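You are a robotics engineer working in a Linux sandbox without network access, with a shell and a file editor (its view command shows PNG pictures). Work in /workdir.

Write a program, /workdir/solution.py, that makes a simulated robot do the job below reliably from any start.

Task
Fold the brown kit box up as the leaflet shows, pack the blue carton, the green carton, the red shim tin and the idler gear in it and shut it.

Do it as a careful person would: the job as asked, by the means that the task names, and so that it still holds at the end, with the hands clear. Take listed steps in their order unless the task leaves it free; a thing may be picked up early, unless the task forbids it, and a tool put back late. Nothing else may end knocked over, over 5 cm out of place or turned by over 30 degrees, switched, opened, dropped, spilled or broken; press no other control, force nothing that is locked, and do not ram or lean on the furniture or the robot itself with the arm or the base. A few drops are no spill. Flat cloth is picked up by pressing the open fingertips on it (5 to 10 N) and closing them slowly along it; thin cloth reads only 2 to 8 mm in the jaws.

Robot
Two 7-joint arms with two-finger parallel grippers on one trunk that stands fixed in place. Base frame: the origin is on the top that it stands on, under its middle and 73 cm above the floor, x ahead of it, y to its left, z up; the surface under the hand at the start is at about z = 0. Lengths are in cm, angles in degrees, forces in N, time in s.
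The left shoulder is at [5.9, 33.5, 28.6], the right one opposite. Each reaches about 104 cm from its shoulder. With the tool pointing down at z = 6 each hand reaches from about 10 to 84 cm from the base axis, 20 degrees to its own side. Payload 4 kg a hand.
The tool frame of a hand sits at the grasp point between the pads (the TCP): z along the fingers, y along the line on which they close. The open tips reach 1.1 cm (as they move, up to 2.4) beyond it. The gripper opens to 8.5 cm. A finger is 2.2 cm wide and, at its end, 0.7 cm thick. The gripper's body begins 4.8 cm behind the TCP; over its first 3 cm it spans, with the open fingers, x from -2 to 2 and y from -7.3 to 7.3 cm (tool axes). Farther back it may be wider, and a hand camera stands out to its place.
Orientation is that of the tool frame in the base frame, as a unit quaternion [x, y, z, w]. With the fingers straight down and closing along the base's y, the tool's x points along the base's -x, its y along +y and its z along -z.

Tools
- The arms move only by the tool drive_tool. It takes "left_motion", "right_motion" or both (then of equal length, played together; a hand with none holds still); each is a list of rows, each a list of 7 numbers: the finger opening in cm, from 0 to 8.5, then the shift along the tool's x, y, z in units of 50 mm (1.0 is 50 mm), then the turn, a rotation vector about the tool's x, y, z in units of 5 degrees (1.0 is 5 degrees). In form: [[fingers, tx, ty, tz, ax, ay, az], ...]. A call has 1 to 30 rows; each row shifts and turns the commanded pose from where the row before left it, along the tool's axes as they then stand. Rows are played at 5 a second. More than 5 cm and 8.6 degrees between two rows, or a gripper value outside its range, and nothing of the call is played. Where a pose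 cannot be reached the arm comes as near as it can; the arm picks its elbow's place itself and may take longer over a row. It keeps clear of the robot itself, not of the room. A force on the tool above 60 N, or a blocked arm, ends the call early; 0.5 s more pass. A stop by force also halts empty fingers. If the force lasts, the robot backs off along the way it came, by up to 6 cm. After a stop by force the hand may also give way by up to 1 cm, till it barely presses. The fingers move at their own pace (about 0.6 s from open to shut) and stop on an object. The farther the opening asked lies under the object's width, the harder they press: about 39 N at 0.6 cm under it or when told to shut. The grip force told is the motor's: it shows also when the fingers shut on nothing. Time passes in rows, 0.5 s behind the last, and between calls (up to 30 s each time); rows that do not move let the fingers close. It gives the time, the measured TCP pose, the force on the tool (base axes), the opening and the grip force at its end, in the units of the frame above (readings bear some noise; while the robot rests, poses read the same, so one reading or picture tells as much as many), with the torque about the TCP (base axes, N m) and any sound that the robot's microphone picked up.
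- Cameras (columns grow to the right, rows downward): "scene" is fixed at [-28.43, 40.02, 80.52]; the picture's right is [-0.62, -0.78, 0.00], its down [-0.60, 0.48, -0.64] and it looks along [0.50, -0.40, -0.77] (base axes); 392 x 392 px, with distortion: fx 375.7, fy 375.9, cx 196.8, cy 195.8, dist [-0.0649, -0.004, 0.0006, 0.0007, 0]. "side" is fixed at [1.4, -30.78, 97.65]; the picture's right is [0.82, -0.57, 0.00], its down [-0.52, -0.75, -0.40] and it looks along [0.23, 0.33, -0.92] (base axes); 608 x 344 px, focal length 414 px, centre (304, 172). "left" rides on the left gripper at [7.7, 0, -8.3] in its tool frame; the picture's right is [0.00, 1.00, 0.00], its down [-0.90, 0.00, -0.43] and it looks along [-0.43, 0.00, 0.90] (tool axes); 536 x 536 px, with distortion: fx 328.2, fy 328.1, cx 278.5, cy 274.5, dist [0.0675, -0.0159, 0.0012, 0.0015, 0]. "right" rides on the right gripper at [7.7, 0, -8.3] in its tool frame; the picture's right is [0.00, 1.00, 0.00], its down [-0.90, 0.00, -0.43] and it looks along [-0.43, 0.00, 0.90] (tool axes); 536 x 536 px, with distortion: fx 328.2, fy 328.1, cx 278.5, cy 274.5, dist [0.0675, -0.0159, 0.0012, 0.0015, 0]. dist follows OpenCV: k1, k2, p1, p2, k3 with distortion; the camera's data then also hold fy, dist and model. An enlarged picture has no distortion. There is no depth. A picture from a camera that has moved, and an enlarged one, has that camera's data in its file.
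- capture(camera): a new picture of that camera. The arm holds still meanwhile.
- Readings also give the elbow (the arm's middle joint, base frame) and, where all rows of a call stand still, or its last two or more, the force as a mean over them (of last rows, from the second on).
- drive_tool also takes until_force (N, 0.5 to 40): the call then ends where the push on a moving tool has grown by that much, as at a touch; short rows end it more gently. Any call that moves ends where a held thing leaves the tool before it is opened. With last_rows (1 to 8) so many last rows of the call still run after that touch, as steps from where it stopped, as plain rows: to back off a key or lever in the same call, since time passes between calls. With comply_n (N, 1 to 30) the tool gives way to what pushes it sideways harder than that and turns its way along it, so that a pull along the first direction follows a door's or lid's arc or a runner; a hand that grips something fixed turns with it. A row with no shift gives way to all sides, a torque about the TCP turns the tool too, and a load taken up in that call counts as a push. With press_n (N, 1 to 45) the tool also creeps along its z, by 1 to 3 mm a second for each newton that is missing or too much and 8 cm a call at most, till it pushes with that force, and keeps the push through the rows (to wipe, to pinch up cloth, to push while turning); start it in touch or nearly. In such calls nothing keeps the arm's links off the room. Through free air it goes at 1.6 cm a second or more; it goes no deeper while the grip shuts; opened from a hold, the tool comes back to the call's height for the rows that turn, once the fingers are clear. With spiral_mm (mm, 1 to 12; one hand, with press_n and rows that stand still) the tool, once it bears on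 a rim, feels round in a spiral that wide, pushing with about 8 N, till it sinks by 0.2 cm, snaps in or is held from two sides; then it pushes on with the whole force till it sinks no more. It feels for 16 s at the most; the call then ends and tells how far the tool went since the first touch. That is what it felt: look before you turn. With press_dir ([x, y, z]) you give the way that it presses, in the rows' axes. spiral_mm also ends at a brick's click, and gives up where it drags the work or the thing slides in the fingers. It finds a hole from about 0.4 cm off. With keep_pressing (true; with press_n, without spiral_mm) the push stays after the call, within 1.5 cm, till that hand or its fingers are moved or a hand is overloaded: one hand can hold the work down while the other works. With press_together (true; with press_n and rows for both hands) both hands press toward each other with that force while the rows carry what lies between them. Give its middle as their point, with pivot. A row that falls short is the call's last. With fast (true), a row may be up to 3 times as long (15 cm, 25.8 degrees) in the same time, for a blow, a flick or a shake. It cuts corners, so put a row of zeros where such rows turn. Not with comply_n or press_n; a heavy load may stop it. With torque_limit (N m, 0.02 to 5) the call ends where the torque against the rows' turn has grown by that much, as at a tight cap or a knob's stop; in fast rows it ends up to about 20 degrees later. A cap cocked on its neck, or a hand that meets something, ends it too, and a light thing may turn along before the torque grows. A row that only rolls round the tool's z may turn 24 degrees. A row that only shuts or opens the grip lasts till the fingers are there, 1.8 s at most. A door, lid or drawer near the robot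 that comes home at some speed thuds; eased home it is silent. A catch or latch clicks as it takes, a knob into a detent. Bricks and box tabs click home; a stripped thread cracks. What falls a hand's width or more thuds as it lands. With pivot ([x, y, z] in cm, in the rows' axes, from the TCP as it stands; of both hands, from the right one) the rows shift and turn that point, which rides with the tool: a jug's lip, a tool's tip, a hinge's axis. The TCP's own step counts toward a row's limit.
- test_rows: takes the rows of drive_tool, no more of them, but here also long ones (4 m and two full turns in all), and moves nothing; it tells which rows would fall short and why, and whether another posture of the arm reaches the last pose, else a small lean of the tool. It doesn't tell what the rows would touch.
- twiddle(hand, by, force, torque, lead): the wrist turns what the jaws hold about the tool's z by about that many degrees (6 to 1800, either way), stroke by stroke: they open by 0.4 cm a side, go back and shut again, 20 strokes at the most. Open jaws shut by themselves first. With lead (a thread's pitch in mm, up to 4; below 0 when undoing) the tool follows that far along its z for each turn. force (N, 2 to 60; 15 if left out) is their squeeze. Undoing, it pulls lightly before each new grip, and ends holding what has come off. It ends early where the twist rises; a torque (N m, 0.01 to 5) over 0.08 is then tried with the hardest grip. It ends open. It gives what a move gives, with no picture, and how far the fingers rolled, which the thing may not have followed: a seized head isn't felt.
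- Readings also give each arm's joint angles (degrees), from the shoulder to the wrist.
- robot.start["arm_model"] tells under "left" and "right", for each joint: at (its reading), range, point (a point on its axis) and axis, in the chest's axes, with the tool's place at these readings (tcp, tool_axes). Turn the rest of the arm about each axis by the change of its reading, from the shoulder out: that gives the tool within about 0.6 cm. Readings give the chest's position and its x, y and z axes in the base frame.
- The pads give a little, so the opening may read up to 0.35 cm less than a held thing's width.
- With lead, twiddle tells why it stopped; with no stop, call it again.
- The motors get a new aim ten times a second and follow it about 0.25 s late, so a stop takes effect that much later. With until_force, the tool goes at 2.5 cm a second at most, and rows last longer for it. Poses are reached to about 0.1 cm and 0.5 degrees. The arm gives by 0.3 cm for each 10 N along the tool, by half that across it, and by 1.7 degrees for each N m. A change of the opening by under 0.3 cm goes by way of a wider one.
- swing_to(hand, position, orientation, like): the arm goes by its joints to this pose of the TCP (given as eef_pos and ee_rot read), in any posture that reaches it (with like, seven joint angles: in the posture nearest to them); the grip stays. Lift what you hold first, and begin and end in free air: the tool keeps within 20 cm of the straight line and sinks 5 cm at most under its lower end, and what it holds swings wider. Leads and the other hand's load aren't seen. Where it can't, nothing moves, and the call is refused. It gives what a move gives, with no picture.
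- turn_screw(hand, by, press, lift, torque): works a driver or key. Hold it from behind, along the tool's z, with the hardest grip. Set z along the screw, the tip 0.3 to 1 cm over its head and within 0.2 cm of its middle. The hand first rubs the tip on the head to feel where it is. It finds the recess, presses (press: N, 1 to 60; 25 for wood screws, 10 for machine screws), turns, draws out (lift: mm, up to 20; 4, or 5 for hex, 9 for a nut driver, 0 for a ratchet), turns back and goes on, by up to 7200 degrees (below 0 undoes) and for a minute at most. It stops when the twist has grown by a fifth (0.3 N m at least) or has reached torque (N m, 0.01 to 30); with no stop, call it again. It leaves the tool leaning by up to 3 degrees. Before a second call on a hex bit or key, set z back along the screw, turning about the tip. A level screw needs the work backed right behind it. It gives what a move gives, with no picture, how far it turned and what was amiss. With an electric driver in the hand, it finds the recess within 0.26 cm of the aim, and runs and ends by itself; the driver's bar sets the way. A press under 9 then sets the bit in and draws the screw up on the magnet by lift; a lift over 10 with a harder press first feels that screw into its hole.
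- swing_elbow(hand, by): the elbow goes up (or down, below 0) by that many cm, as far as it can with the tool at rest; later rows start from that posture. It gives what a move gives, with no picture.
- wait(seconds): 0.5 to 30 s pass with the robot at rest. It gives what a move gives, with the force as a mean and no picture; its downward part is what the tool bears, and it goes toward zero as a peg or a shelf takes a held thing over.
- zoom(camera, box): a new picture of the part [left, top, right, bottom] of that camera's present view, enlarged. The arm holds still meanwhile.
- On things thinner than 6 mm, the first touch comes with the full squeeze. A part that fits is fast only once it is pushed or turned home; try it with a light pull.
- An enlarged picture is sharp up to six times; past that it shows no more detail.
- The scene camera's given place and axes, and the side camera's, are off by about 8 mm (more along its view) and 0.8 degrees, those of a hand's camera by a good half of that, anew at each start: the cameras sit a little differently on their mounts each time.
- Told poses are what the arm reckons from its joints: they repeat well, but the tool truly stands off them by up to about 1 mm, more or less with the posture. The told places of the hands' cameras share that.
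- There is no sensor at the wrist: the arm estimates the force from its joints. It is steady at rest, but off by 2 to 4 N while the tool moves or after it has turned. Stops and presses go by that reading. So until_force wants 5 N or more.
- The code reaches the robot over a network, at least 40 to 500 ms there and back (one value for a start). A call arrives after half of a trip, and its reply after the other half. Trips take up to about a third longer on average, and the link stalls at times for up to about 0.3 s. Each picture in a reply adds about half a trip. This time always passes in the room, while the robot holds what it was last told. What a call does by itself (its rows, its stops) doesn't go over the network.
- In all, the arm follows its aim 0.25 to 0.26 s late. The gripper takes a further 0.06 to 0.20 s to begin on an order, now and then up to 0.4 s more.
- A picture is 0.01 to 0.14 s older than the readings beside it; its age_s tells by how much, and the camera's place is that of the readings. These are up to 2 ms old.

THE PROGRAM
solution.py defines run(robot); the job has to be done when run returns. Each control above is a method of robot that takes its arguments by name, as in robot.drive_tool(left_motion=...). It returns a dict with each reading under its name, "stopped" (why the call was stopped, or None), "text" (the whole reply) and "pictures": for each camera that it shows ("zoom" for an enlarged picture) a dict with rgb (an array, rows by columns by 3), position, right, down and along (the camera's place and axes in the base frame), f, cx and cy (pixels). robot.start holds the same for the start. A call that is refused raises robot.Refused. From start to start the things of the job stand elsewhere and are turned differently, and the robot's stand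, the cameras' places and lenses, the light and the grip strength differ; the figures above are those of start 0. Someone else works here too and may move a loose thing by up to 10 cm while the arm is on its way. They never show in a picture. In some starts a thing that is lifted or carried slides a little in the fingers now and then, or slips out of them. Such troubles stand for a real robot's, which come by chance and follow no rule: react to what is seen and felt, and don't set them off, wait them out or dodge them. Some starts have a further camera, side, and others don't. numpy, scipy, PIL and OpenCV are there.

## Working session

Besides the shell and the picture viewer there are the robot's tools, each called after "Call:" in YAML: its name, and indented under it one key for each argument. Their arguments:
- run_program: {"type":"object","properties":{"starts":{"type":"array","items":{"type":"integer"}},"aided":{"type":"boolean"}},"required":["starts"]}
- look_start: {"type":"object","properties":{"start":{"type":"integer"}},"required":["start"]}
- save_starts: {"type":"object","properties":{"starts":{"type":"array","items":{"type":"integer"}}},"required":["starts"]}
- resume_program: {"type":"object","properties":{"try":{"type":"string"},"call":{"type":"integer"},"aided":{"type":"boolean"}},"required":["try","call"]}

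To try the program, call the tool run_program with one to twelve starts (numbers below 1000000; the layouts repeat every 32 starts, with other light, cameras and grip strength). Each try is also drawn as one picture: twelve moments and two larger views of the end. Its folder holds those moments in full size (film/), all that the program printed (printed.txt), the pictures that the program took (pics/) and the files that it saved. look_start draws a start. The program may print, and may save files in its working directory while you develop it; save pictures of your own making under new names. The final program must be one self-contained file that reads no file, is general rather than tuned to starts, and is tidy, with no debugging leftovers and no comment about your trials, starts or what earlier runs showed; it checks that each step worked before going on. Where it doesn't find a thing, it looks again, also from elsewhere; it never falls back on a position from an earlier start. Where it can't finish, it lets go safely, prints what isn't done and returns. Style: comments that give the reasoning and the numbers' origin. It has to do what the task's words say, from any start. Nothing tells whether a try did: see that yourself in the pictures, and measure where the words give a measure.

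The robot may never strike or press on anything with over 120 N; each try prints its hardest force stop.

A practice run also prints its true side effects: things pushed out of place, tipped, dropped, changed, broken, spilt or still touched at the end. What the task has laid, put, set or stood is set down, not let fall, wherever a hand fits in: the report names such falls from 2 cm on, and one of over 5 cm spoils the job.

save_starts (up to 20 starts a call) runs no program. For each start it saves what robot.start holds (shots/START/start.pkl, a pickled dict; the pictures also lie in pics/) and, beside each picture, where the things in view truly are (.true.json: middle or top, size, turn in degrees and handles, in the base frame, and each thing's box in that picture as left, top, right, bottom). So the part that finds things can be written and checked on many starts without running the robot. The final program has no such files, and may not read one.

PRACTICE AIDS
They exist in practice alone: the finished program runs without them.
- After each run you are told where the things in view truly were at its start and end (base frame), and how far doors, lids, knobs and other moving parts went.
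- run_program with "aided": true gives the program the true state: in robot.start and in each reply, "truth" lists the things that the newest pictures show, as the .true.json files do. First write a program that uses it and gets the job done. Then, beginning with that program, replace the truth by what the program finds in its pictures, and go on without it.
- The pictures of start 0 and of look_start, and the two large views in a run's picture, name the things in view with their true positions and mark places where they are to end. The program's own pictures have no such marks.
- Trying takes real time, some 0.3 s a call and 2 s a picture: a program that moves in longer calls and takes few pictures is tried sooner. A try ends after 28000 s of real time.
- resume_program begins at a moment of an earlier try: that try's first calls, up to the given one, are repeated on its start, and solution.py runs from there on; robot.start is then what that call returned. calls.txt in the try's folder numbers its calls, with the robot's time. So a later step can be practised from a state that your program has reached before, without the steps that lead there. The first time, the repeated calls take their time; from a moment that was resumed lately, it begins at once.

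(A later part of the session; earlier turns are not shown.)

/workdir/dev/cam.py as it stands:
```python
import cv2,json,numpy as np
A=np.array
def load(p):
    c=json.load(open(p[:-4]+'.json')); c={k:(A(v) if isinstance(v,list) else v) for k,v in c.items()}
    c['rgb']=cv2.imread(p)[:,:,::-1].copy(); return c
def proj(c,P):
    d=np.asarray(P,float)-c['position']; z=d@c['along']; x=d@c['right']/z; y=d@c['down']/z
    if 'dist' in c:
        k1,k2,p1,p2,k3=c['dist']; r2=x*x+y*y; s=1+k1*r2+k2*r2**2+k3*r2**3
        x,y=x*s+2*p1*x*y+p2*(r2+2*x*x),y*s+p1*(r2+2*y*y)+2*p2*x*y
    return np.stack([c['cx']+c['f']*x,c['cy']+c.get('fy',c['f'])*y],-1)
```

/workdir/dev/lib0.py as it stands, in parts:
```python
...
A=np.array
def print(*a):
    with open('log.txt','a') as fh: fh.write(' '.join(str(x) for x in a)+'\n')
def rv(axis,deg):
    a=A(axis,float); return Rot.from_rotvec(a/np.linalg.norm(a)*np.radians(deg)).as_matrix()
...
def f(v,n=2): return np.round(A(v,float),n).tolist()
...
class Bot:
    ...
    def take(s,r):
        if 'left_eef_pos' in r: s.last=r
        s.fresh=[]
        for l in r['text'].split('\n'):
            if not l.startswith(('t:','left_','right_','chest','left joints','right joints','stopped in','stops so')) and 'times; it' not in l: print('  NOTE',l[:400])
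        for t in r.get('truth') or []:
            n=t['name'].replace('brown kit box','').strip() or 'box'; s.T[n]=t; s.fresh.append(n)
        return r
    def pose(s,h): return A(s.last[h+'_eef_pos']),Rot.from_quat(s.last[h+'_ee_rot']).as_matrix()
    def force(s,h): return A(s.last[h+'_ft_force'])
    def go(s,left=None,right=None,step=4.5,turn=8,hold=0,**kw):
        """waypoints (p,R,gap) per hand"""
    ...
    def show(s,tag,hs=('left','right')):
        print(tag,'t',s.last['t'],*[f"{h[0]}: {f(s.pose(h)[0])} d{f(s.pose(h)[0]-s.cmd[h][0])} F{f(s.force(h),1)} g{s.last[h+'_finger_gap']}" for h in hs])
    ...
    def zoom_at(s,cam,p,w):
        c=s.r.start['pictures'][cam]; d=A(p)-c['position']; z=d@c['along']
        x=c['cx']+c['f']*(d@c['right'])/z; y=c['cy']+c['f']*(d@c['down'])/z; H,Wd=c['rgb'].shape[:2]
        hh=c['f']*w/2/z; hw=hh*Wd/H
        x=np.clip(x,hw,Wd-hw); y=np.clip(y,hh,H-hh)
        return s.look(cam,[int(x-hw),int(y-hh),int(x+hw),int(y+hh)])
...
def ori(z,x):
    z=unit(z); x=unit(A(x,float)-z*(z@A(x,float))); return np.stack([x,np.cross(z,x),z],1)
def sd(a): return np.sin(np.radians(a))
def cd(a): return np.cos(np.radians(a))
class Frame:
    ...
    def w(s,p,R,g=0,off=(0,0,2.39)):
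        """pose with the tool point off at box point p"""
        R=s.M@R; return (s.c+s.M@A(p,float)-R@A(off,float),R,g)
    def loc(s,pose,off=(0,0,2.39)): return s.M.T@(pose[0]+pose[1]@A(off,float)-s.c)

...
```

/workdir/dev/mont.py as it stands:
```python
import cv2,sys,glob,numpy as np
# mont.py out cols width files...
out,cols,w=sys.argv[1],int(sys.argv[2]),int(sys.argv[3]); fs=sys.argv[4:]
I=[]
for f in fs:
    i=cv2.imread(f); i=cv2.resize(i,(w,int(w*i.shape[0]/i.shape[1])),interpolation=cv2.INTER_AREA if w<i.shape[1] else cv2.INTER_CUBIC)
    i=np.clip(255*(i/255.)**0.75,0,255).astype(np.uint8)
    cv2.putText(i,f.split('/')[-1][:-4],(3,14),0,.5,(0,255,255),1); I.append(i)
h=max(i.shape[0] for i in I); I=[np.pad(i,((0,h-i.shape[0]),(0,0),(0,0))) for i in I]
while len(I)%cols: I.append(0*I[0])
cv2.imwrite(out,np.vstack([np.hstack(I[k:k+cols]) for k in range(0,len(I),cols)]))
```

Call:
resume_program:
  try: "009_start31"
  call: 9
  aided: true

```text
start 31: the program ran to its end; ended at 80 s after 38 calls; force stops 0; side effects: kit box is still touched; picture: runs/012_start31/film.png
truly, at the start (base frame, cm): brown kit box middle [25.8, 4.0, 0.2], turned 92.0 degrees; blue carton middle [17.8, -17.1, 1.0], turned 82.0 degrees; brown kit box inside top [25.6, 4.0, 0.3], turned 92.0 degrees; green carton middle [8.0, -22.8, 0.9], turned -4.0 degrees; red shim tin middle [28.8, 34.9, 0.9], turned 161.0 degrees; idler gear middle [22.3, 24.4, 0.9], turned -35.0 degrees; brown kit box left front ear middle [35.5, -6.9, 0.2], turned to -0.0 degrees (shut 90.0, open 0.0); brown kit box wall top middle [37.3, 4.5, 0.2], turned to -0.0 degrees (shut 90.0, open 0.0); brown kit box front wall middle [34.9, 4.4, 0.2], turned to -0.0 degrees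 (shut 90.0, open 0.0); brown kit box inner wall middle [39.8, 4.6, 0.2], turned to -0.0 degrees (shut 90.0, open 0.0); brown kit box left side middle [26.2, -7.3, 0.2], turned to 0.0 degrees (shut 90.0, open 0.0); brown kit box right front ear middle [34.6, 15.7, 0.2], turned to -0.0 degrees (shut 90.0, open 0.0); brown kit box left back ear middle [17.2, -7.6, 0.2], turned to 0.0 degrees (shut 90.0, open 0.0); brown kit box back wall middle [16.7, 3.7, 0.2], turned to -0.0 degrees (shut 90.0, open 0.0); brown kit box right side middle [25.4, 15.4, 0.2], turned to 0.0 degrees (shut 90.0, open 0.0); brown kit box right back ear middle [16.4, 15.0, 0.2], turned to 0.0 degrees (shut 90.0, open 0.0)
truly, at the end (base frame, cm): brown kit box middle [31.3, 1.4, 0.2], turned 92.0 degrees; blue carton middle [17.8, -17.1, 1.0], turned 82.0 degrees; brown kit box inside top [31.2, 1.4, 0.3], turned 92.0 degrees; green carton middle [8.0, -22.8, 0.9], turned -4.0 degrees; red shim tin middle [28.8, 34.9, 0.9], turned 161.0 degrees; idler gear middle [22.3, 24.4, 0.9], turned -35.0 degrees; brown kit box left side middle [31.7, -9.9, 0.2], turned to 0.2 degrees (shut 90.0, open 0.0); brown kit box right side middle [30.9, 12.7, 0.2], turned to -0.0 degrees (shut 90.0, open 0.0); brown kit box left back ear middle [22.7, -10.2, 0.2], turned to 0.2 degrees (shut 90.0, open 0.0); brown kit box left front ear middle [41.0, -9.6, 0.2], turned to 0.0 degrees (shut 90.0, open 0.0); brown kit box front wall middle [40.4, 1.7, 0.2], turned to 0.1 degrees (shut 90.0, open 0.0); brown kit box back wall middle [22.3, 1.0, 0.2], turned to 0.1 degrees (shut 90.0, open 0.0); brown kit box right front ear middle [40.2, 13.0, 0.2], turned to -0.0 degrees (shut 90.0, open 0.0); brown kit box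 wall top middle [42.9, 1.8, 0.2], turned to -0.0 degrees (shut 90.0, open 0.0); brown kit box inner wall middle [45.3, 1.9, 0.2], turned to -0.0 degrees (shut 90.0, open 0.0); brown kit box left lid wing middle [13.8, -9.6, 0.2], turned to 0.0 degrees (shut 90.0, open 0.0)
truly, parts that move: brown kit box left front ear turns from 90 (shut) to 0 (open) degrees: -0 at the start, -0 to -0 on the way, 0 at the end; brown kit box wall top turns from 90 (shut) to 0 (open) degrees: -0 at the start, -0 to -0 on the way, -0 at the end; brown kit box front wall turns from 90 (shut) to 0 (open) degrees: -0 at the start, -0 to 0.1 on the way, 0.1 at the end; brown kit box inner wall turns from 90 (shut) to 0 (open) degrees: -0 at the start, -0 to -0 on the way, -0 at the end; brown kit box left side turns from 90 (shut) to 0 (open) degrees: 0 at the start, 0 to 0.2 on the way, 0.2 at the end; brown kit box right front ear turns from 90 (shut) to 0 (open) degrees: -0 at the start, -0 to -0 on the way, -0 at the end; brown kit box left back ear turns from 90 (shut) to 0 (open) degrees: 0 at the start, 0 to 0.2 on the way, 0.2 at the end; brown kit box back wall turns from 90 (shut) to 0 (open) degrees: -0 at the start, -0 to 0.1 on the way, 0.1 at the end
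```

```bash
cd /workdir && ./lg 300
```

```text
/workdir/runs/012_start31
21:55:31
hold t 31.5 l: [30.72, 15.97, 7.36] d[-0.07, -0.02, -0.03] F[-1.0, 2.7, -2.4] g0.0 r: [31.58, -6.14, 2.65] d[0.02, 0.06, 0.86] F[-2.8, -4.2, 25.2] g0.0
back 0 0 0 0.2 p0 [-0.0, -14.05, 0.02] [-1.5, 4.2, -4.4] p1 [0.03, -13.41, -0.01] [-1.7, 8.4, -4.1] F2 [-1.9, 3.9, -4.8] [0.1, 3.2, 0.8] [31.3, 1.3, 0.2] 0.0
back 0 5 0.11 0.2 p0 [0.04, -14.0, 0.08] [-1.4, 4.8, -3.5] p1 [0.0, -13.38, 0.1] [1.1, 8.3, -3.3] F2 [0.3, 4.4, -4.4] [0.7, 0.7, 0.7] [31.3, 1.3, 0.2] 0.0
inner 4 10 0.1 0.2 p0 [0.01, -14.1, 0.12] [-2.4, 3.2, -3.1] p1 [-0.04, -13.44, 0.11] [-1.4, 8.0, -3.4] F2 [-0.3, 4.7, -4.1] [0.3, 3.2, 0.7] [31.3, 1.4, 0.2] 3.99
inner 4 25 0.2 0.2 p0 [-0.0, -14.06, 0.24] [0.6, 5.4, -0.9] p1 [0.06, -13.32, 0.26] [-2.1, 5.7, -3.7] F2 [0.0, 4.6, -4.2] [0.6, 1.1, 1.1] [31.3, 1.4, 0.2] 3.99
inner 4 10 0 0.5 p0 [0.03, -14.04, 0.12] [0.6, 5.2, -2.5] p1 [0.04, -13.29, 0.12] [-0.3, 10.4, 0.6] F2 [-0.6, 10.4, -6.4] [1.0, 2.8, 8.4] [31.3, 1.4, 0.2] 4.13
back 4 -10 0 0.2 p0 [0.02, -14.02, 0.07] [-2.3, 3.9, -3.8] p1 [0.02, -13.31, 0.21] [-0.8, 4.6, 0.1] F2 [-1.8, 4.3, -5.0] [-0.0, -0.0, -0.0] [31.3, 1.4, 0.2] 3.99
```

```bash
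cd /workdir && cat > dev/e5.py <<'E'
def main(b):
    B=Frame(b)
    D=ori([0,0,-1],[-1,0,0])
    b.go(right=[B.w([0,7.5,5],D),B.w([0,7.5,1],D)],left=[B.w([0,-14.7,5],D)])
    b.go(right=[B.w([0,7.5,-.6],D)],step=.3); b.show('hold')
    g,off,tilt,z0,push=0,(0,.65,2.39),0,-.03,.6
    R=ori([0,sd(tilt),-cd(tilt)],[-1,0,0]); W=lambda v,z:B.w([0,v,z],R,g,off)
    def rep(t): print(t,f(B.loc(b.pose('left'),off)),f(b.force('left'),1),b.T['right side']['now'],b.T['box']['centre'],b.T['box']['tilt'])
    b.go(left=[W(-14.3,3),W(-14.3,1)])
    b.go(left=[W(-14,z0)],step=.3); rep('dn')
    b.go(left=[W(-13.45+push,z0)],step=.15); rep('push')
    r=4.3-push
    for a in (5,10,20,30,45):
        b.go(left=[W(-9.15-r*cd(a),z0+r*sd(a))],step=.2); rep(a)
    if b.T['right side']['now']<10: return
    b.go(left=[W(-14,.6)],step=.5); rep('rel')
    b.go(left=[W(-14,.2),W(-13,.2)],step=.5)
    for a in (70,90,110,130,150):
        r=3.4
        v=-9.15-r*cd(a)-.15*sd(a); z=.15+r*sd(a)-.15*cd(a)
        b.go(left=[W(-9.15-r*cd(k)-.15*sd(k),.15+r*sd(k)-.15*cd(k)) for k in range(10,a+1,10)],step=.7); rep(a)
        b.go(left=[W(-9.15-r*cd(k)-.15*sd(k),.15+r*sd(k)-.15*cd(k)) for k in range(a-10,9,-10)],step=.7); rep('rel')
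    for k in range(3):
        b.take(b.r.wait(seconds=5)); rep('wait')
E
cat dev/lib0.py dev/e5.py > solution.py
```

```text
(no output)
```

Call:
resume_program:
  try: "009_start31"
  call: 9
  aided: true

```text
start 31: the program ran to its end; ended at 89 s after 25 calls; force stops 0; side effects: kit box is still touched; picture: runs/013_start31/film.png
truly, at the start (base frame, cm): brown kit box middle [25.8, 4.0, 0.2], turned 92.0 degrees; blue carton middle [17.8, -17.1, 1.0], turned 82.0 degrees; brown kit box inside top [25.6, 4.0, 0.3], turned 92.0 degrees; green carton middle [8.0, -22.8, 0.9], turned -4.0 degrees; red shim tin middle [28.8, 34.9, 0.9], turned 161.0 degrees; idler gear middle [22.3, 24.4, 0.9], turned -35.0 degrees; brown kit box left front ear middle [35.5, -6.9, 0.2], turned to -0.0 degrees (shut 90.0, open 0.0); brown kit box wall top middle [37.3, 4.5, 0.2], turned to -0.0 degrees (shut 90.0, open 0.0); brown kit box front wall middle [34.9, 4.4, 0.2], turned to -0.0 degrees (shut 90.0, open 0.0); brown kit box inner wall middle [39.8, 4.6, 0.2], turned to -0.0 degrees (shut 90.0, open 0.0); brown kit box left side middle [26.2, -7.3, 0.2], turned to 0.0 degrees (shut 90.0, open 0.0); brown kit box right front ear middle [34.6, 15.7, 0.2], turned to -0.0 degrees (shut 90.0, open 0.0); brown kit box left back ear middle [17.2, -7.6, 0.2], turned to 0.0 degrees (shut 90.0, open 0.0); brown kit box back wall middle [16.7, 3.7, 0.2], turned to -0.0 degrees (shut 90.0, open 0.0); brown kit box right side middle [25.4, 15.4, 0.2], turned to 0.0 degrees (shut 90.0, open 0.0); brown kit box right back ear middle [16.4, 15.0, 0.2], turned to 0.0 degrees (shut 90.0, open 0.0)
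truly, at the end (base frame, cm): brown kit box middle [31.3, 1.2, 0.2], turned 93.0 degrees; blue carton middle [17.8, -17.1, 1.0], turned 82.0 degrees; brown kit box inside top [31.1, 1.2, 0.3], turned 93.0 degrees; green carton middle [8.0, -22.8, 0.9], turned -4.0 degrees; red shim tin middle [28.8, 34.9, 0.9], turned 161.0 degrees; idler gear middle [22.3, 24.4, 0.9], turned -35.0 degrees; brown kit box right side middle [30.8, 11.1, 2.2], turned to 70.8 degrees (shut 90.0, open 0.0); brown kit box left side middle [31.9, -10.1, 0.2], turned to 1.3 degrees (shut 90.0, open 0.0); brown kit box right front ear middle [40.0, 11.6, 2.2], turned to -1.1 degrees (shut 90.0, open 0.0); brown kit box left back ear middle [22.9, -10.5, 0.2], turned to 0.2 degrees (shut 90.0, open 0.0); brown kit box left front ear middle [41.1, -9.6, 0.2], turned to 0.1 degrees (shut 90.0, open 0.0); brown kit box front wall middle [40.3, 1.7, 0.2], turned to 0.1 degrees (shut 90.0, open 0.0); brown kit box back wall middle [22.2, 0.8, 0.2], turned to 0.2 degrees (shut 90.0, open 0.0); brown kit box wall top middle [42.8, 1.8, 0.2], turned to -0.0 degrees (shut 90.0, open 0.0); brown kit box inner wall middle [45.3, 2.0, 0.2], turned to -0.0 degrees (shut 90.0, open 0.0); brown kit box left lid wing middle [13.9, -10.0, 0.2], turned to 0.0 degrees (shut 90.0, open 0.0)
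truly, parts that move: brown kit box left front ear turns from 90 (shut) to 0 (open) degrees: -0 at the start, -0 to 0.1 on the way, 0.1 at the end; brown kit box wall top turns from 90 (shut) to 0 (open) degrees: -0 at the start, -0 to -0 on the way, -0 at the end; brown kit box front wall turns from 90 (shut) to 0 (open) degrees: -0 at the start, -0 to 0.1 on the way, 0.1 at the end; brown kit box inner wall turns from 90 (shut) to 0 (open) degrees: -0 at the start, -0 to -0 on the way, -0 at the end; brown kit box left side turns from 90 (shut) to 0 (open) degrees: 0 at the start, 0 to 1.4 on the way, 1.3 at the end; brown kit box right front ear turns from 90 (shut) to 0 (open) degrees: -0 at the start, -8.4 to -0 on the way, -1.1 at the end; brown kit box left back ear turns from 90 (shut) to 0 (open) degrees: 0 at the start, 0 to 0.2 on the way, 0.2 at the end; brown kit box back wall turns from 90 (shut) to 0 (open) degrees: -0 at the start, -0 to 0.5 on the way, 0.2 at the end
```

```bash
cd /workdir && ./lg 300
```

```text
/workdir/runs/013_start31
21:58:44
hold t 31.5 l: [30.72, 15.97, 7.36] d[-0.07, -0.02, -0.03] F[-1.0, 2.7, -2.4] g0.0 r: [31.58, -6.14, 2.65] d[0.02, 0.06, 0.86] F[-2.8, -4.2, 25.2] g0.0
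dn [0.02, -14.02, -0.02] [-0.3, 4.2, -2.2] 0.1 [31.3, 1.3, 0.2] 0
push [0.05, -13.34, -0.02] [0.5, 13.3, -3.0] 0.1 [31.3, 1.3, 0.2] 0
5 [0.11, -13.32, 0.19] [0.3, 12.2, -4.2] 2.9 [31.3, 1.3, 0.2] 0
10 [0.12, -13.29, 0.46] [-0.4, 11.1, -5.5] 6.3 [31.3, 1.3, 0.2] 0
20 [0.14, -13.15, 1.08] [-0.8, 13.8, -6.0] 12.4 [31.3, 1.3, 0.2] 1
30 [0.17, -13.05, 1.62] [-0.3, 15.0, -6.6] 15.8 [31.3, 1.3, 0.4] 1
45 [0.19, -12.38, 2.49] [-2.0, 15.4, -1.3] 36.7 [31.3, 1.3, 0.2] 0
rel [-0.03, -13.97, 0.62] [-1.0, 3.4, -4.1] 13.7 [31.3, 1.3, 0.2] 0
70 [0.22, -10.73, 3.43] [-4.7, 9.2, 1.0] 75.0 [31.2, 1.1, 0.2] 0
rel [0.06, -12.66, 0.63] [-1.5, 7.7, -1.4] 46.2 [31.2, 1.1, 0.2] 0
90 [0.06, -9.38, 3.49] [-1.7, 7.7, -4.5] 94.0 [31.2, 1.1, 0.2] 0
rel [0.03, -12.52, 0.64] [-1.3, 5.8, -2.4] 49.0 [31.2, 1.1, 0.2] 0
110 [0.03, -8.12, 3.43] [-0.7, 7.0, -3.2] 110.6 [31.2, 1.1, 0.2] 0
rel [-0.02, -12.52, 0.57] [-2.1, 3.0, -3.7] 54.4 [31.2, 1.1, 0.2] 0
130 [-0.01, -7.11, 2.86] [-0.1, 8.1, -2.0] 127.1 [31.3, 1.1, 0.2] 0
rel [0.08, -12.54, 0.6] [-0.8, 3.4, -3.1] 63.5 [31.3, 1.2, 0.2] 0
150 [-0.03, -6.44, 2.28] [-0.1, 10.9, 5.7] 139.6 [31.3, 1.2, 0.1] 0
rel [0.06, -12.57, 0.57] [-0.9, 3.1, -3.4] 70.8 [31.3, 1.2, 0.2] 0
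wait [0.07, -12.57, 0.61] [-0.5, 3.5, -3.6] 70.8 [31.3, 1.2, 0.2] 0
wait [0.06, -12.56, 0.61] [-0.6, 4.1, -3.5] 70.8 [31.3, 1.2, 0.2] 0
wait [0.07, -12.56, 0.61] [-1.0, 3.2, -3.6] 70.8 [31.3, 1.2, 0.2] 0
```

```bash
cd /workdir
cat >> dev/lib0.py <<'E'
class Box(Frame):
    def __init__(s,b):
        T=b.T; s.c=A([*T['box']['centre'][:2],0.]); s.M=rv([0,0,1],T['box']['yaw']-90)
HAND={1:'left',-1:'right'}
def lean(x=0,y=0,yaw=0):
    """wrist displaced toward +X by x degrees, +Y by y degrees"""
    return rv([1,0,0],-y)@rv([0,1,0],x)@rv([0,0,1],yaw)@np.diag([1.,-1,-1])
def mv(b,s,w,**k): return b.go(**{HAND[s]:w},**k)
def mv2(b,s,w,o,**k): return b.go(**{HAND[s]:w,HAND[-s]:o},**k)
def snap(b,p=None,w=30,cams=('scene',)):
    p=b.T['box']['centre'] if p is None else p
    for c in cams: b.zoom_at(c,p,w)
def rep(b,B,t,s=None):
    T=b.T
    print(f"{t} t{b.last['t']}",*[f"{HAND[k][0]}{f(B.loc(b.pose(HAND[k])),1)}F{f(b.force(HAND[k]),0)}".replace(', ',',').replace('.0,',',') for k in ([s] if s else [1,-1])],
      str(T['box']['centre']).replace(', ',','),int(T['box']['yaw']),T['box']['tilt'] or '',' '.join(f"{''.join(w[0] for w in n.split()) if n!='lid' else n}={T[n]['now']:.0f}" for n in sorted(b.fresh) if 'now' in T[n] and abs(T[n]['now'])>2))
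E
cat > dev/e6.py <<'E'
def hold_and(b,B,s,w,at=(0,5)):
    H=lean(y=-s*15); x,y=at
    mv2(b,s,w,[B.w([x,-s*y,6],H),B.w([x,-s*y,1],H)])
    mv(b,-s,[B.w([x,-s*y,-.4],H)],step=.4)
def side(b,s,wait):
    B=Box(b); D=lean(); W=lambda y,z:B.w([0,s*(y+.65),z],D)
    hold_and(b,B,s,[W(14.1,6),W(14.1,1)])
    mv(b,s,[W(14,-.03),W(12.85,-.03)],step=.35); rep(b,B,'push',s)
    mv(b,s,[W(9.15+3.7*cd(a),3.7*sd(a)) for a in (4,8,14,20,28,36,45)]); rep(b,B,'lift',s)
    r=3.4
    mv(b,s,[W(9.15+r*cd(k)+.15*sd(k),.15+r*sd(k)-.15*cd(k)) for k in range(55,146,10)],hold=wait); rep(b,B,'over',s)
    mv(b,s,[W(8,6)]); rep(b,B,'rel',s)
def ear(b,s,e=1):
    B=Box(b); D=lean()
    W=lambda a,z,r=3.8:B.w([e*(6.6+r*cd(a)+1.1*sd(a)),s*(9.3-r*sd(a)+.65*cd(a)),z],D)
    mv(b,s,[W(-45,6),W(-45,1.5)])
    for A_ in ((-20,0,20,40),(60,80,100),(115,130),(145,)):
        mv(b,s,[W(a,1.5) for a in A_]); rep(b,B,f'ear{A_[-1]}',s)
    mv(b,s,[W(120,3),W(110,7)]); rep(b,B,'rel',s)
def up(b,s): mv(b,s,[(b.cmd[HAND[s]][0]+[0,0,6],None,None)])
def main(b):
    side(b,1,0); up(b,-1); side(b,-1,25); ear(b,-1); up(b,1)
    B=Box(b); hold_and(b,B,1,[B.w([8,12,6],lean())]); ear(b,1)
    snap(b,cams=('scene','side'))
E
cat dev/lib0.py dev/e6.py > solution.py
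```

```text
(no output)
```

Call:
resume_program:
  try: "009_start31"
  call: 9
  aided: true

```text
start 31: the program crashed; ended at 73 s after 29 calls; force stops 0; side effects: kit box is still touched; picture: runs/014_start31/film.png
truly, at the start (base frame, cm): brown kit box middle [25.8, 4.0, 0.2], turned 92.0 degrees; blue carton middle [17.8, -17.1, 1.0], turned 82.0 degrees; brown kit box inside top [25.6, 4.0, 0.3], turned 92.0 degrees; green carton middle [8.0, -22.8, 0.9], turned -4.0 degrees; red shim tin middle [28.8, 34.9, 0.9], turned 161.0 degrees; idler gear middle [22.3, 24.4, 0.9], turned -35.0 degrees; brown kit box left front ear middle [35.5, -6.9, 0.2], turned to -0.0 degrees (shut 90.0, open 0.0); brown kit box wall top middle [37.3, 4.5, 0.2], turned to -0.0 degrees (shut 90.0, open 0.0); brown kit box front wall middle [34.9, 4.4, 0.2], turned to -0.0 degrees (shut 90.0, open 0.0); brown kit box inner wall middle [39.8, 4.6, 0.2], turned to -0.0 degrees (shut 90.0, open 0.0); brown kit box left side middle [26.2, -7.3, 0.2], turned to 0.0 degrees (shut 90.0, open 0.0); brown kit box right front ear middle [34.6, 15.7, 0.2], turned to -0.0 degrees (shut 90.0, open 0.0); brown kit box left back ear middle [17.2, -7.6, 0.2], turned to 0.0 degrees (shut 90.0, open 0.0); brown kit box back wall middle [16.7, 3.7, 0.2], turned to -0.0 degrees (shut 90.0, open 0.0); brown kit box right side middle [25.4, 15.4, 0.2], turned to 0.0 degrees (shut 90.0, open 0.0); brown kit box right back ear middle [16.4, 15.0, 0.2], turned to 0.0 degrees (shut 90.0, open 0.0)
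truly, at the end (base frame, cm): brown kit box middle [31.3, 1.4, 0.2], turned 92.0 degrees; blue carton middle [17.8, -17.1, 1.0], turned 82.0 degrees; brown kit box inside top [31.1, 1.4, 0.3], turned 92.0 degrees; green carton middle [8.0, -22.8, 0.9], turned -4.0 degrees; red shim tin middle [28.8, 34.9, 0.9], turned 161.0 degrees; idler gear middle [22.3, 24.4, 0.9], turned -35.0 degrees; brown kit box left side middle [31.6, -8.4, 2.2], turned to 72.6 degrees (shut 90.0, open 0.0); brown kit box left front ear middle [38.7, -5.6, 3.0], turned to 75.6 degrees (shut 90.0, open 0.0); brown kit box left back ear middle [22.6, -8.6, 2.2], turned to -0.2 degrees (shut 90.0, open 0.0); brown kit box front wall middle [40.4, 1.7, 0.2], turned to 0.1 degrees (shut 90.0, open 0.0); brown kit box back wall middle [22.2, 1.2, 0.2], turned to 0.1 degrees (shut 90.0, open 0.0); brown kit box right front ear middle [40.2, 13.0, 0.2], turned to 0.0 degrees (shut 90.0, open 0.0); brown kit box wall top middle [42.9, 1.8, 0.2], turned to -0.0 degrees (shut 90.0, open 0.0); brown kit box right side middle [31.0, 12.7, 0.2], turned to 0.1 degrees (shut 90.0, open 0.0); brown kit box inner wall middle [45.3, 1.8, 0.2], turned to -0.0 degrees (shut 90.0, open 0.0); brown kit box lid middle [13.7, 0.9, 0.2], turned to -0.1 degrees (shut 90.0, open 0.0)
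truly, parts that move: brown kit box left front ear turns from 90 (shut) to 0 (open) degrees: -0 at the start, -8.8 to 149.5 on the way, 75.6 at the end; brown kit box wall top turns from 90 (shut) to 0 (open) degrees: -0 at the start, -0 to -0 on the way, -0 at the end; brown kit box front wall turns from 90 (shut) to 0 (open) degrees: -0 at the start, -0 to 0.1 on the way, 0.1 at the end; brown kit box inner wall turns from 90 (shut) to 0 (open) degrees: -0 at the start, -0 to -0 on the way, -0 at the end; brown kit box left side turns from 90 (shut) to 0 (open) degrees: 0 at the start, 0 to 138.6 on the way, 72.6 at the end; brown kit box right front ear turns from 90 (shut) to 0 (open) degrees: -0 at the start, -0 to -0 on the way, 0 at the end; brown kit box left back ear turns from 90 (shut) to 0 (open) degrees: 0 at the start, -8.8 to 0.2 on the way, -0.2 at the end; brown kit box back wall turns from 90 (shut) to 0 (open) degrees: -0 at the start, -0 to 0.1 on the way, 0.1 at the end
Traceback (most recent call last):
  File "solution.py", line 112, in run
    try: main(b)
         ~~~~^^^
  File "solution.py", line 153, in main
    snap(b,cams=('scene','side'))
    ~~~~^^^^^^^^^^^^^^^^^^^^^^^^^
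  File "solution.py", line 125, in snap
    for c in cams: b.zoom_at(c,p,w)
                   ~~~~~~~~~^^^^^^^
  File "solution.py", line 63, in zoom_at
    c=s.r.start['pictures'][cam]; d=A(p)-c['position']; z=d@c['along']
      ~~~~~~~~~~~~~~~~~~~~~^^^^^
KeyError: 'scene'
```

```bash
cd /workdir && ./lg 300; d=$(ls -d runs/* | tail -1); tail -3 $d/calls.txt; python3 dev/mont.py v/a.png 2 600 $d/pics/*zoom.png
```

```text
/workdir/runs/014_start31
22:03:05
push t33.3 l[-0.1,14,0.0]F[0,14,-1.0] [31.3,1.3,0.2] 92  
lift t35.3 l[-0,12.4,2.7]F[-2,4,-5.0] [31.3,1.3,0.2] 92  
over t37.9 l[-0.1,7.1,2.2]F[-2,3,-3.0] [31.3,1.3,0.2] 92  
rel t38.7 l[-0,8.6,6.0]F[-2,3,-5.0] [31.3,1.3,0.2] 92  
push t44.6 r[-0,-14,0.0]F[3,-10,7.0] [31.3,1.3,0.2] 92  
lift t46.6 r[-0.1,-13,2.5]F[1,-11,6.0] [31.3,1.4,0.2] 92  ls=36
over t54.7 r[0.1,-7,2.5]F[2,-3,9.0] [31.3,1.4,0.2] 92  lbe=-9 lfe=-9 ls=139
rel t55.5 r[0,-8.6,6.0]F[2,1,0.0] [31.3,1.4,0.2] 92  ls=81
ear40 t58.3 r[10.3,-7.3,1.5]F[1,-1,3.0] [31.3,1.4,0.2] 92  lfe=48 ls=91
ear100 t59.5 r[7,-5.3,1.5]F[3,0,3.0] [31.3,1.4,0.2] 92  lfe=103 ls=87
ear130 t60.5 r[5.1,-5.9,1.5]F[2,2,1.0] [31.3,1.4,0.2] 92  lfe=135 ls=80
ear145 t61.2 r[4.2,-6.5,1.5]F[3,1,3.0] [31.3,1.4,0.2] 92  lfe=150 ls=76
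rel t62.4 r[6.4,-5.4,7.0]F[1,1,1.0] [31.3,1.4,0.2] 92  lfe=76 ls=73
ear40 t68.7 l[10.2,7.4,1.5]F[-0,4,-3.0] [31.3,1.4,0.2] 92  lfe=76 ls=73
ear100 t69.9 l[7.1,5.4,1.4]F[-2,4,-5.0] [31.3,1.4,0.2] 92  lfe=76 ls=73
ear130 t70.9 l[5,6,1.5]F[0,4,-3.0] [31.3,1.4,0.2] 92  lfe=76 ls=73
ear145 t71.7 l[4.1,6.6,1.5]F[-2,5,-4.0] [31.3,1.4,0.2] 92  lfe=76 ls=73
rel t72.8 l[6.3,5.5,7.0]F[-1,3,-5.0] [31.3,1.4,0.2] 92  lfe=76 ls=73
36 70.9 s drive_tool
37 71.7 s drive_tool
38 72.8 s drive_tool[ WARN:0@0.007] global loadsave.cpp:275 findDecoder imread_('runs/014_start31/pics/*zoom.png'): can't open/read file: check file path/integrity
Traceback (most recent call last):
  File "/workdir/dev/mont.py", line 6, in <module>
    i=cv2.imread(f); i=cv2.resize(i,(w,int(w*i.shape[0]/i.shape[1])),interpolation=cv2.INTER_AREA if w<i.shape[1] else cv2.INTER_CUBIC)
                                             ^^^^^^^
AttributeError: 'NoneType' object has no attribute 'shape'
```

View /workdir/v/a.png

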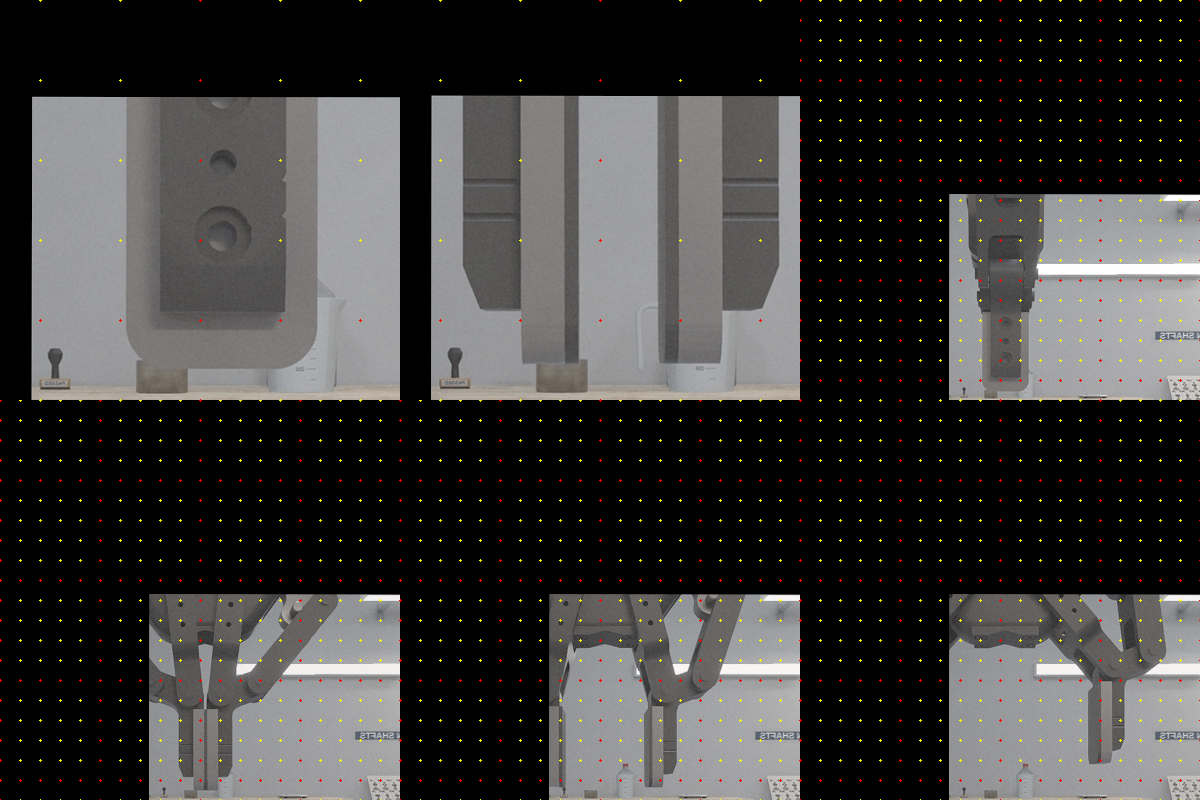

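```bash
cd /workdir && python3 - <<'E'
s=open('dev/lib0.py').read()
s=s.replace("c=s.r.start['pictures'][cam]; d=","s.C=getattr(s,'C',None) or dict(s.r.start['pictures'])\n        if cam not in s.C: s.C[cam]=s.r.capture(camera=cam)['pictures'][cam]\n        c=s.C[cam]; d=")
open('dev/lib0.py','w').write(s)
E
cat > dev/steps.py <<'E'
def hold_and(b,B,s,w,at=(0,2),deep=.7):
    H=lean(y=-s*20); x,y=at
    mv2(b,s,w,[B.w([x,-s*y,6],H),B.w([x,-s*y,1.2],H)])
    mv(b,-s,[B.w([x,-s*y,.5-deep-.3],H)],step=.4)
def side(b,s,wait):
    B=Box(b); D=lean(); W=lambda y,z:B.w([0,s*(y+.65),z],D)
    hold_and(b,B,s,[W(14.1,6),W(14.1,1)])
    mv(b,s,[W(14,-.03),W(12.85,-.03)],step=.35); rep(b,B,'push')
    mv(b,s,[W(9.15+r*cd(a),r*sd(a)) for a,r in ((4,3.7),(8,3.6),(14,3.5),(20,3.4))]); rep(b,B,'lift',s)
    mv(b,s,[W(9.15+r*cd(a),r*sd(a)) for a,r in ((28,3.4),)]); rep(b,B,'lift',s)
    mv(b,s,[W(9.15+r*cd(a),r*sd(a)) for a,r in ((36,3.4),(45,3.4))]); rep(b,B,'lift',s)
    r=3.4
    mv(b,s,[W(9.15+r*cd(k)+.15*sd(k),.15+r*sd(k)-.15*cd(k)) for k in range(55,146,10)],hold=wait); rep(b,B,'over',s)
    mv(b,s,[W(9,6)]); rep(b,B,'rel',s)
def ear(b,s,e=1):
    B=Box(b); D=lean()
    W=lambda a,z,r=3.8:B.w([e*(6.6+r*cd(a)+1.1*sd(a)),s*(9.3-r*sd(a)+.65*cd(a)),z],D)
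    mv(b,s,[W(-45,6),W(-45,1.5)])
    mv(b,s,[W(a,1.5) for a in (-20,0,20,40,60,80,100,120,140,155)]); rep(b,B,'ear',s)
    mv(b,s,[W(120,3),W(110,7)]); rep(b,B,'rel',s)
def up(b,s,h=6): mv(b,s,[(b.cmd[HAND[s]][0]+[0,0,h],None,None)])
E
cat > dev/e6.py <<'E'
def main(b):
    side(b,1,0); up(b,-1); side(b,-1,0); ear(b,-1); up(b,1)
    B=Box(b); hold_and(b,B,1,[B.w([8,12,6],lean())]); ear(b,1); up(b,-1)
    B=Box(b); s=1
    D=lean(yaw=90); W=lambda x,z:B.w([x+.65,0,z],D)
    H=lean(x=-10,y=-20,yaw=-90)
    mv2(b,s,[B.w([17,8,7],lean(yaw=45)),W(17,6),W(17,1)],[B.w([-2,-4,7],H),B.w([-2,-4,1.2],H)])
    mv(b,-s,[B.w([-2,-4,-.4],H)],step=.4)
    mv(b,s,[W(16.8,-.03),W(15.8,-.03)],step=.35); rep(b,B,'push')
    for L in (((2,8.9),(4,8.9),(7,8.8),(10,8.8)),((14,8.7),(18,8.7)),((24,8.7),(30,8.7)),((37,8.7),(45,8.7))):
        mv(b,s,[W(6.9+r*cd(a),r*sd(a)) for a,r in L]); rep(b,B,'lift',s)
    snap(b,cams=('scene','side'))
E
cat dev/lib0.py dev/steps.py dev/e6.py > solution.py
cat > vw <<'E'
#!/bin/bash
cd /workdir; d=$(ls -d runs/* | tail -1); rm -f v/a.png; tail -1 $d/calls.txt; python3 dev/mont.py v/a.png ${1:-3} ${2:-450} $d/pics/*zoom.png
E
chmod +x vw
```

```text
(no output)
```

Call:
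resume_program:
  try: "009_start31"
  call: 9
  aided: true

```text
start 31: the program ran to its end; ended at 81 s after 38 calls; force stops 0; side effects: kit box is still touched; picture: runs/015_start31/film.png
truly, at the start (base frame, cm): brown kit box middle [25.8, 4.0, 0.2], turned 92.0 degrees; blue carton middle [17.8, -17.1, 1.0], turned 82.0 degrees; brown kit box inside top [25.6, 4.0, 0.3], turned 92.0 degrees; green carton middle [8.0, -22.8, 0.9], turned -4.0 degrees; red shim tin middle [28.8, 34.9, 0.9], turned 161.0 degrees; idler gear middle [22.3, 24.4, 0.9], turned -35.0 degrees; brown kit box left front ear middle [35.5, -6.9, 0.2], turned to -0.0 degrees (shut 90.0, open 0.0); brown kit box wall top middle [37.3, 4.5, 0.2], turned to -0.0 degrees (shut 90.0, open 0.0); brown kit box front wall middle [34.9, 4.4, 0.2], turned to -0.0 degrees (shut 90.0, open 0.0); brown kit box inner wall middle [39.8, 4.6, 0.2], turned to -0.0 degrees (shut 90.0, open 0.0); brown kit box left side middle [26.2, -7.3, 0.2], turned to 0.0 degrees (shut 90.0, open 0.0); brown kit box right front ear middle [34.6, 15.7, 0.2], turned to -0.0 degrees (shut 90.0, open 0.0); brown kit box left back ear middle [17.2, -7.6, 0.2], turned to 0.0 degrees (shut 90.0, open 0.0); brown kit box back wall middle [16.7, 3.7, 0.2], turned to -0.0 degrees (shut 90.0, open 0.0); brown kit box right side middle [25.4, 15.4, 0.2], turned to 0.0 degrees (shut 90.0, open 0.0); brown kit box right back ear middle [16.4, 15.0, 0.2], turned to 0.0 degrees (shut 90.0, open 0.0)
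truly, at the end (base frame, cm): brown kit box middle [31.3, 1.3, 0.1], turned 92.0 degrees; blue carton middle [17.8, -17.1, 1.0], turned 82.0 degrees; brown kit box inside top [31.2, 1.3, 0.3], turned 92.0 degrees; green carton middle [8.0, -22.8, 0.9], turned -4.0 degrees; red shim tin middle [28.8, 34.9, 0.9], turned 161.0 degrees; idler gear middle [22.3, 24.4, 0.9], turned -35.0 degrees; brown kit box left side middle [31.7, -8.8, 2.1], turned to 63.1 degrees (shut 90.0, open 0.0); brown kit box inner wall middle [45.3, 1.8, 0.1], turned to -0.2 degrees (shut 90.0, open 0.0); brown kit box left back ear middle [22.6, -9.1, 2.0], turned to -0.5 degrees (shut 90.0, open 0.0); brown kit box back wall middle [22.3, 1.0, 0.2], turned to 0.2 degrees (shut 90.0, open 0.0); brown kit box wall top middle [42.9, 1.7, 0.2], turned to -0.6 degrees (shut 90.0, open 0.0); brown kit box front wall middle [40.4, 1.6, 0.2], turned to -0.0 degrees (shut 90.0, open 0.0); brown kit box left front ear middle [38.7, -6.2, 3.3], turned to 78.4 degrees (shut 90.0, open 0.0); brown kit box right front ear middle [38.2, 9.3, 3.3], turned to 78.7 degrees (shut 90.0, open 0.0); brown kit box right side middle [31.0, 11.5, 2.1], turned to 62.6 degrees (shut 90.0, open 0.0); brown kit box lid middle [13.7, 0.8, 0.2], turned to -0.1 degrees (shut 90.0, open 0.0)
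truly, parts that move: brown kit box left front ear turns from 90 (shut) to 0 (open) degrees: -0 at the start, -4.9 to 155.6 on the way, 78.4 at the end; brown kit box wall top turns from 90 (shut) to 0 (open) degrees: -0 at the start, -0.6 to 7.6 on the way, -0.6 at the end; brown kit box front wall turns from 90 (shut) to 0 (open) degrees: -0 at the start, -0 to 11.4 on the way, -0 at the end; brown kit box inner wall turns from 90 (shut) to 0 (open) degrees: -0 at the start, -0.2 to 6.5 on the way, -0.2 at the end; brown kit box left side turns from 90 (shut) to 0 (open) degrees: 0 at the start, 0 to 137.7 on the way, 63.1 at the end; brown kit box right front ear turns from 90 (shut) to 0 (open) degrees: -0 at the start, -3.6 to 155.4 on the way, 78.7 at the end; brown kit box left back ear turns from 90 (shut) to 0 (open) degrees: 0 at the start, -4.8 to 0.2 on the way, -0.5 at the end; brown kit box back wall turns from 90 (shut) to 0 (open) degrees: -0 at the start, -0 to 0.2 on the way, 0.2 at the end
```

```bash
cd /workdir && ./lg 300; ./vw 2 550
```

```text
/workdir/runs/015_start31
22:07:04
push t33.7 l[-0,14,0.0]F[2,14,-2.0] r[0,-1.9,0.3]F[-2,-4,25.0] [31.3,1.3,0.2] 92  
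lift t35.1 l[-0.1,13.8,1.0]F[-0,18,-3.0] [31.3,1.2,0.2] 92  rs=14
lift t35.9 l[-0.1,13.6,1.5]F[-0,17,-5.0] [31.3,1.2,0.2] 92  rs=20
lift t36.9 l[-0.1,13,2.5]F[-0,18,1.0] [31.3,1.2,0.2] 92  rs=36
over t39.5 l[0,7.1,2.6]F[-2,7,5.0] [31.3,1.2,0.1] 92  rbe=-4 rfe=-4 rs=137
rel t40.4 l[-0.1,9.7,6.0]F[-1,5,-4.0] [31.3,1.2,0.2] 92  rs=69
push t46.6 l[-0.1,2,0.3]F[-4,7,17.0] r[-0,-13.9,0.0]F[3,-11,8.0] [31.3,1.2,0.2] 92  rs=68
lift t47.9 r[-0.1,-13.7,1.0]F[3,-12,-0.0] [31.3,1.3,0.2] 92  ls=13 rs=68
lift t48.7 r[-0.1,-13.6,1.3]F[4,-12,1.0] [31.3,1.3,0.2] 92  ls=18 rs=68
lift t49.7 r[-0.1,-13,2.4]F[3,-17,5.0] [31.3,1.3,0.1] 92  ls=35 rs=68
over t52.3 r[0.1,-7.1,2.5]F[2,-3,12.0] [31.3,1.3,0.1] 92  lbe=-5 lfe=-5 ls=138 rs=68
rel t53.4 r[-0,-9.6,6.0]F[2,2,1.0] [31.3,1.3,0.2] 92  ls=69 rs=68
ear t57.2 r[3.7,-7.1,1.5]F[3,1,0.0] [31.3,1.3,0.2] 92  lfe=156 ls=64 rs=68
rel t58.2 r[6.4,-5.4,7.0]F[1,0,2.0] [31.3,1.3,0.2] 92  lfe=80 ls=63 rs=68
ear t65.9 l[3.6,7.1,1.5]F[-1,4,-3.0] [31.3,1.3,0.2] 92  lfe=78 ls=63 rfe=155 rs=63
rel t67.0 l[6.3,5.5,7.0]F[-1,3,-2.0] [31.3,1.3,0.2] 92  lfe=78 ls=63 rfe=79 rs=63
push t75.8 l[16.6,-0,-0.0]F[3,2,-3.0] r[-2,-3.9,0.6]F[-1,-5,33.0] [31.3,1.3,0.1] 92  lfe=78 ls=63 rfe=79 rs=63
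lift t77.1 l[16.4,0,1.5]F[4,2,-3.0] [31.3,1.3,0.1] 92  fw=7 iw=3 lfe=78 ls=63 rfe=79 rs=63 wt=4
lift t78.1 l[16.1,0,2.7]F[4,2,-3.0] [31.3,1.3,0.1] 92  fw=11 iw=6 lfe=78 ls=63 rfe=79 rs=63 wt=8
lift t79.1 l[15,0,4.3]F[0,4,-3.0] [31.3,1.3,0.1] 92  lfe=78 ls=63 rfe=79 rs=63
lift t80.1 l[13.7,0,6.1]F[-1,2,-2.0] [31.3,1.3,0.1] 92  lfe=78 ls=63 rfe=79 rs=63
47 80.6 s zoom
```

View /workdir/v/a.png

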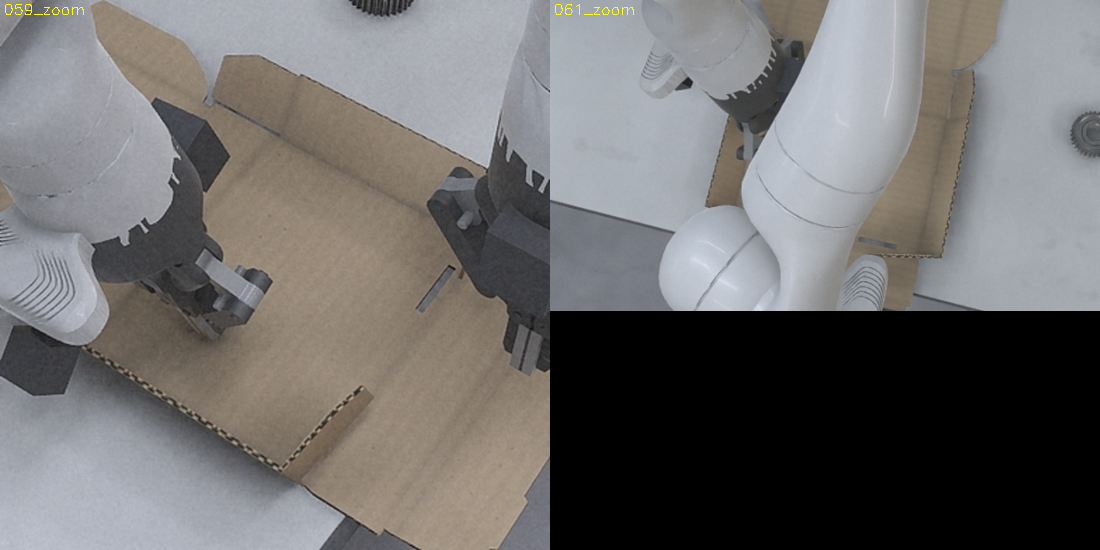

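```bash
cd /workdir && cat >> dev/lib0.py <<'E'
def tipz(g): return float(np.interp(g,[0,1,2,3,4,5,6,7,8,8.5],[2.39,2.39,2.38,2.33,2.22,2.07,1.87,1.61,1.29,1.1]))
E
cat > dev/e7.py <<'E'
def main(b):
    B=Box(b); s=1
    mv(b,-1,[(b.cmd['right'][0]+[0,0,.01],None,0)]); rep(b,B,'start')
    R=lean(x=7,yaw=90); g=4.3
    print(f(R))
    W=lambda x,z:B.w([x,0,z],R,g,(0,g/2,tipz(g)))
    mv(b,s,[W(17,6),W(17,1)],hold=1)
    mv(b,s,[W(16.8,.08),W(15.6,.08)],step=.35); rep(b,B,'push',s)
    for L in (((2,8.7),(4,8.6),(7,8.5),(10,8.5)),((14,8.4),(18,8.4)),((22,8.3),(26,8.3)),((30,8.3),(35,8.3))):
        mv(b,s,[W(6.9+r*cd(a),.08+r*sd(a)) for a,r in L]); rep(b,B,'lift',s)
    mv(b,s,[W(17,4),W(17,-.8 if b.T['front wall']['now']<5 else .15)]); rep(b,B,'rel',s)
    R=lean(x=20,yaw=90)
    W=lambda x,z:B.w([x,0,z],R,0,(0,-.65,2.39))
    mv(b,s,[W(17,.5),W(17,-.8 if b.T['front wall']['now']<5 else .5)],hold=1)
    mv(b,s,[W(15.4,-.8 if b.T['front wall']['now']<5 else .5),W(14.5,1.5),W(13,3.5)],step=.6); rep(b,B,'under',s)
    R=lean(x=10,yaw=90); r=8.2
    mv(b,s,[W(6.9+r*cd(a)+.15*sd(a),.15+r*sd(a)-.15*cd(a)) for a,r in ((45,6.9),(55,7.2),(65,7.5),(75,7.9))]); rep(b,B,'75',s)
    mv(b,s,[W(7.05,8.3)],step=1); rep(b,B,'90',s); snap(b,B.c+[5,0,3],24)
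    def P(ph,r=3.2): return 6.9-.65*sd(ph/2)-r*sd(ph)+.15*cd(ph),4.45+.65*cd(ph/2)+r*cd(ph)+.15*sd(ph)
    R=lean(yaw=90)
    for ph in (15,30,45,60,75,90):
        x,z=P(ph); g=min(4.3,ph/10); mv(b,s,[B.w([x,0,z],R,g,(0,-g/2-.65,tipz(g)))],step=.7); rep(b,B,ph,s)
        if ph in(45,90): snap(b,B.c+[5,0,3],24)
E
cat dev/lib0.py dev/steps.py dev/e7.py > solution.py
```

```text
(no output)
```

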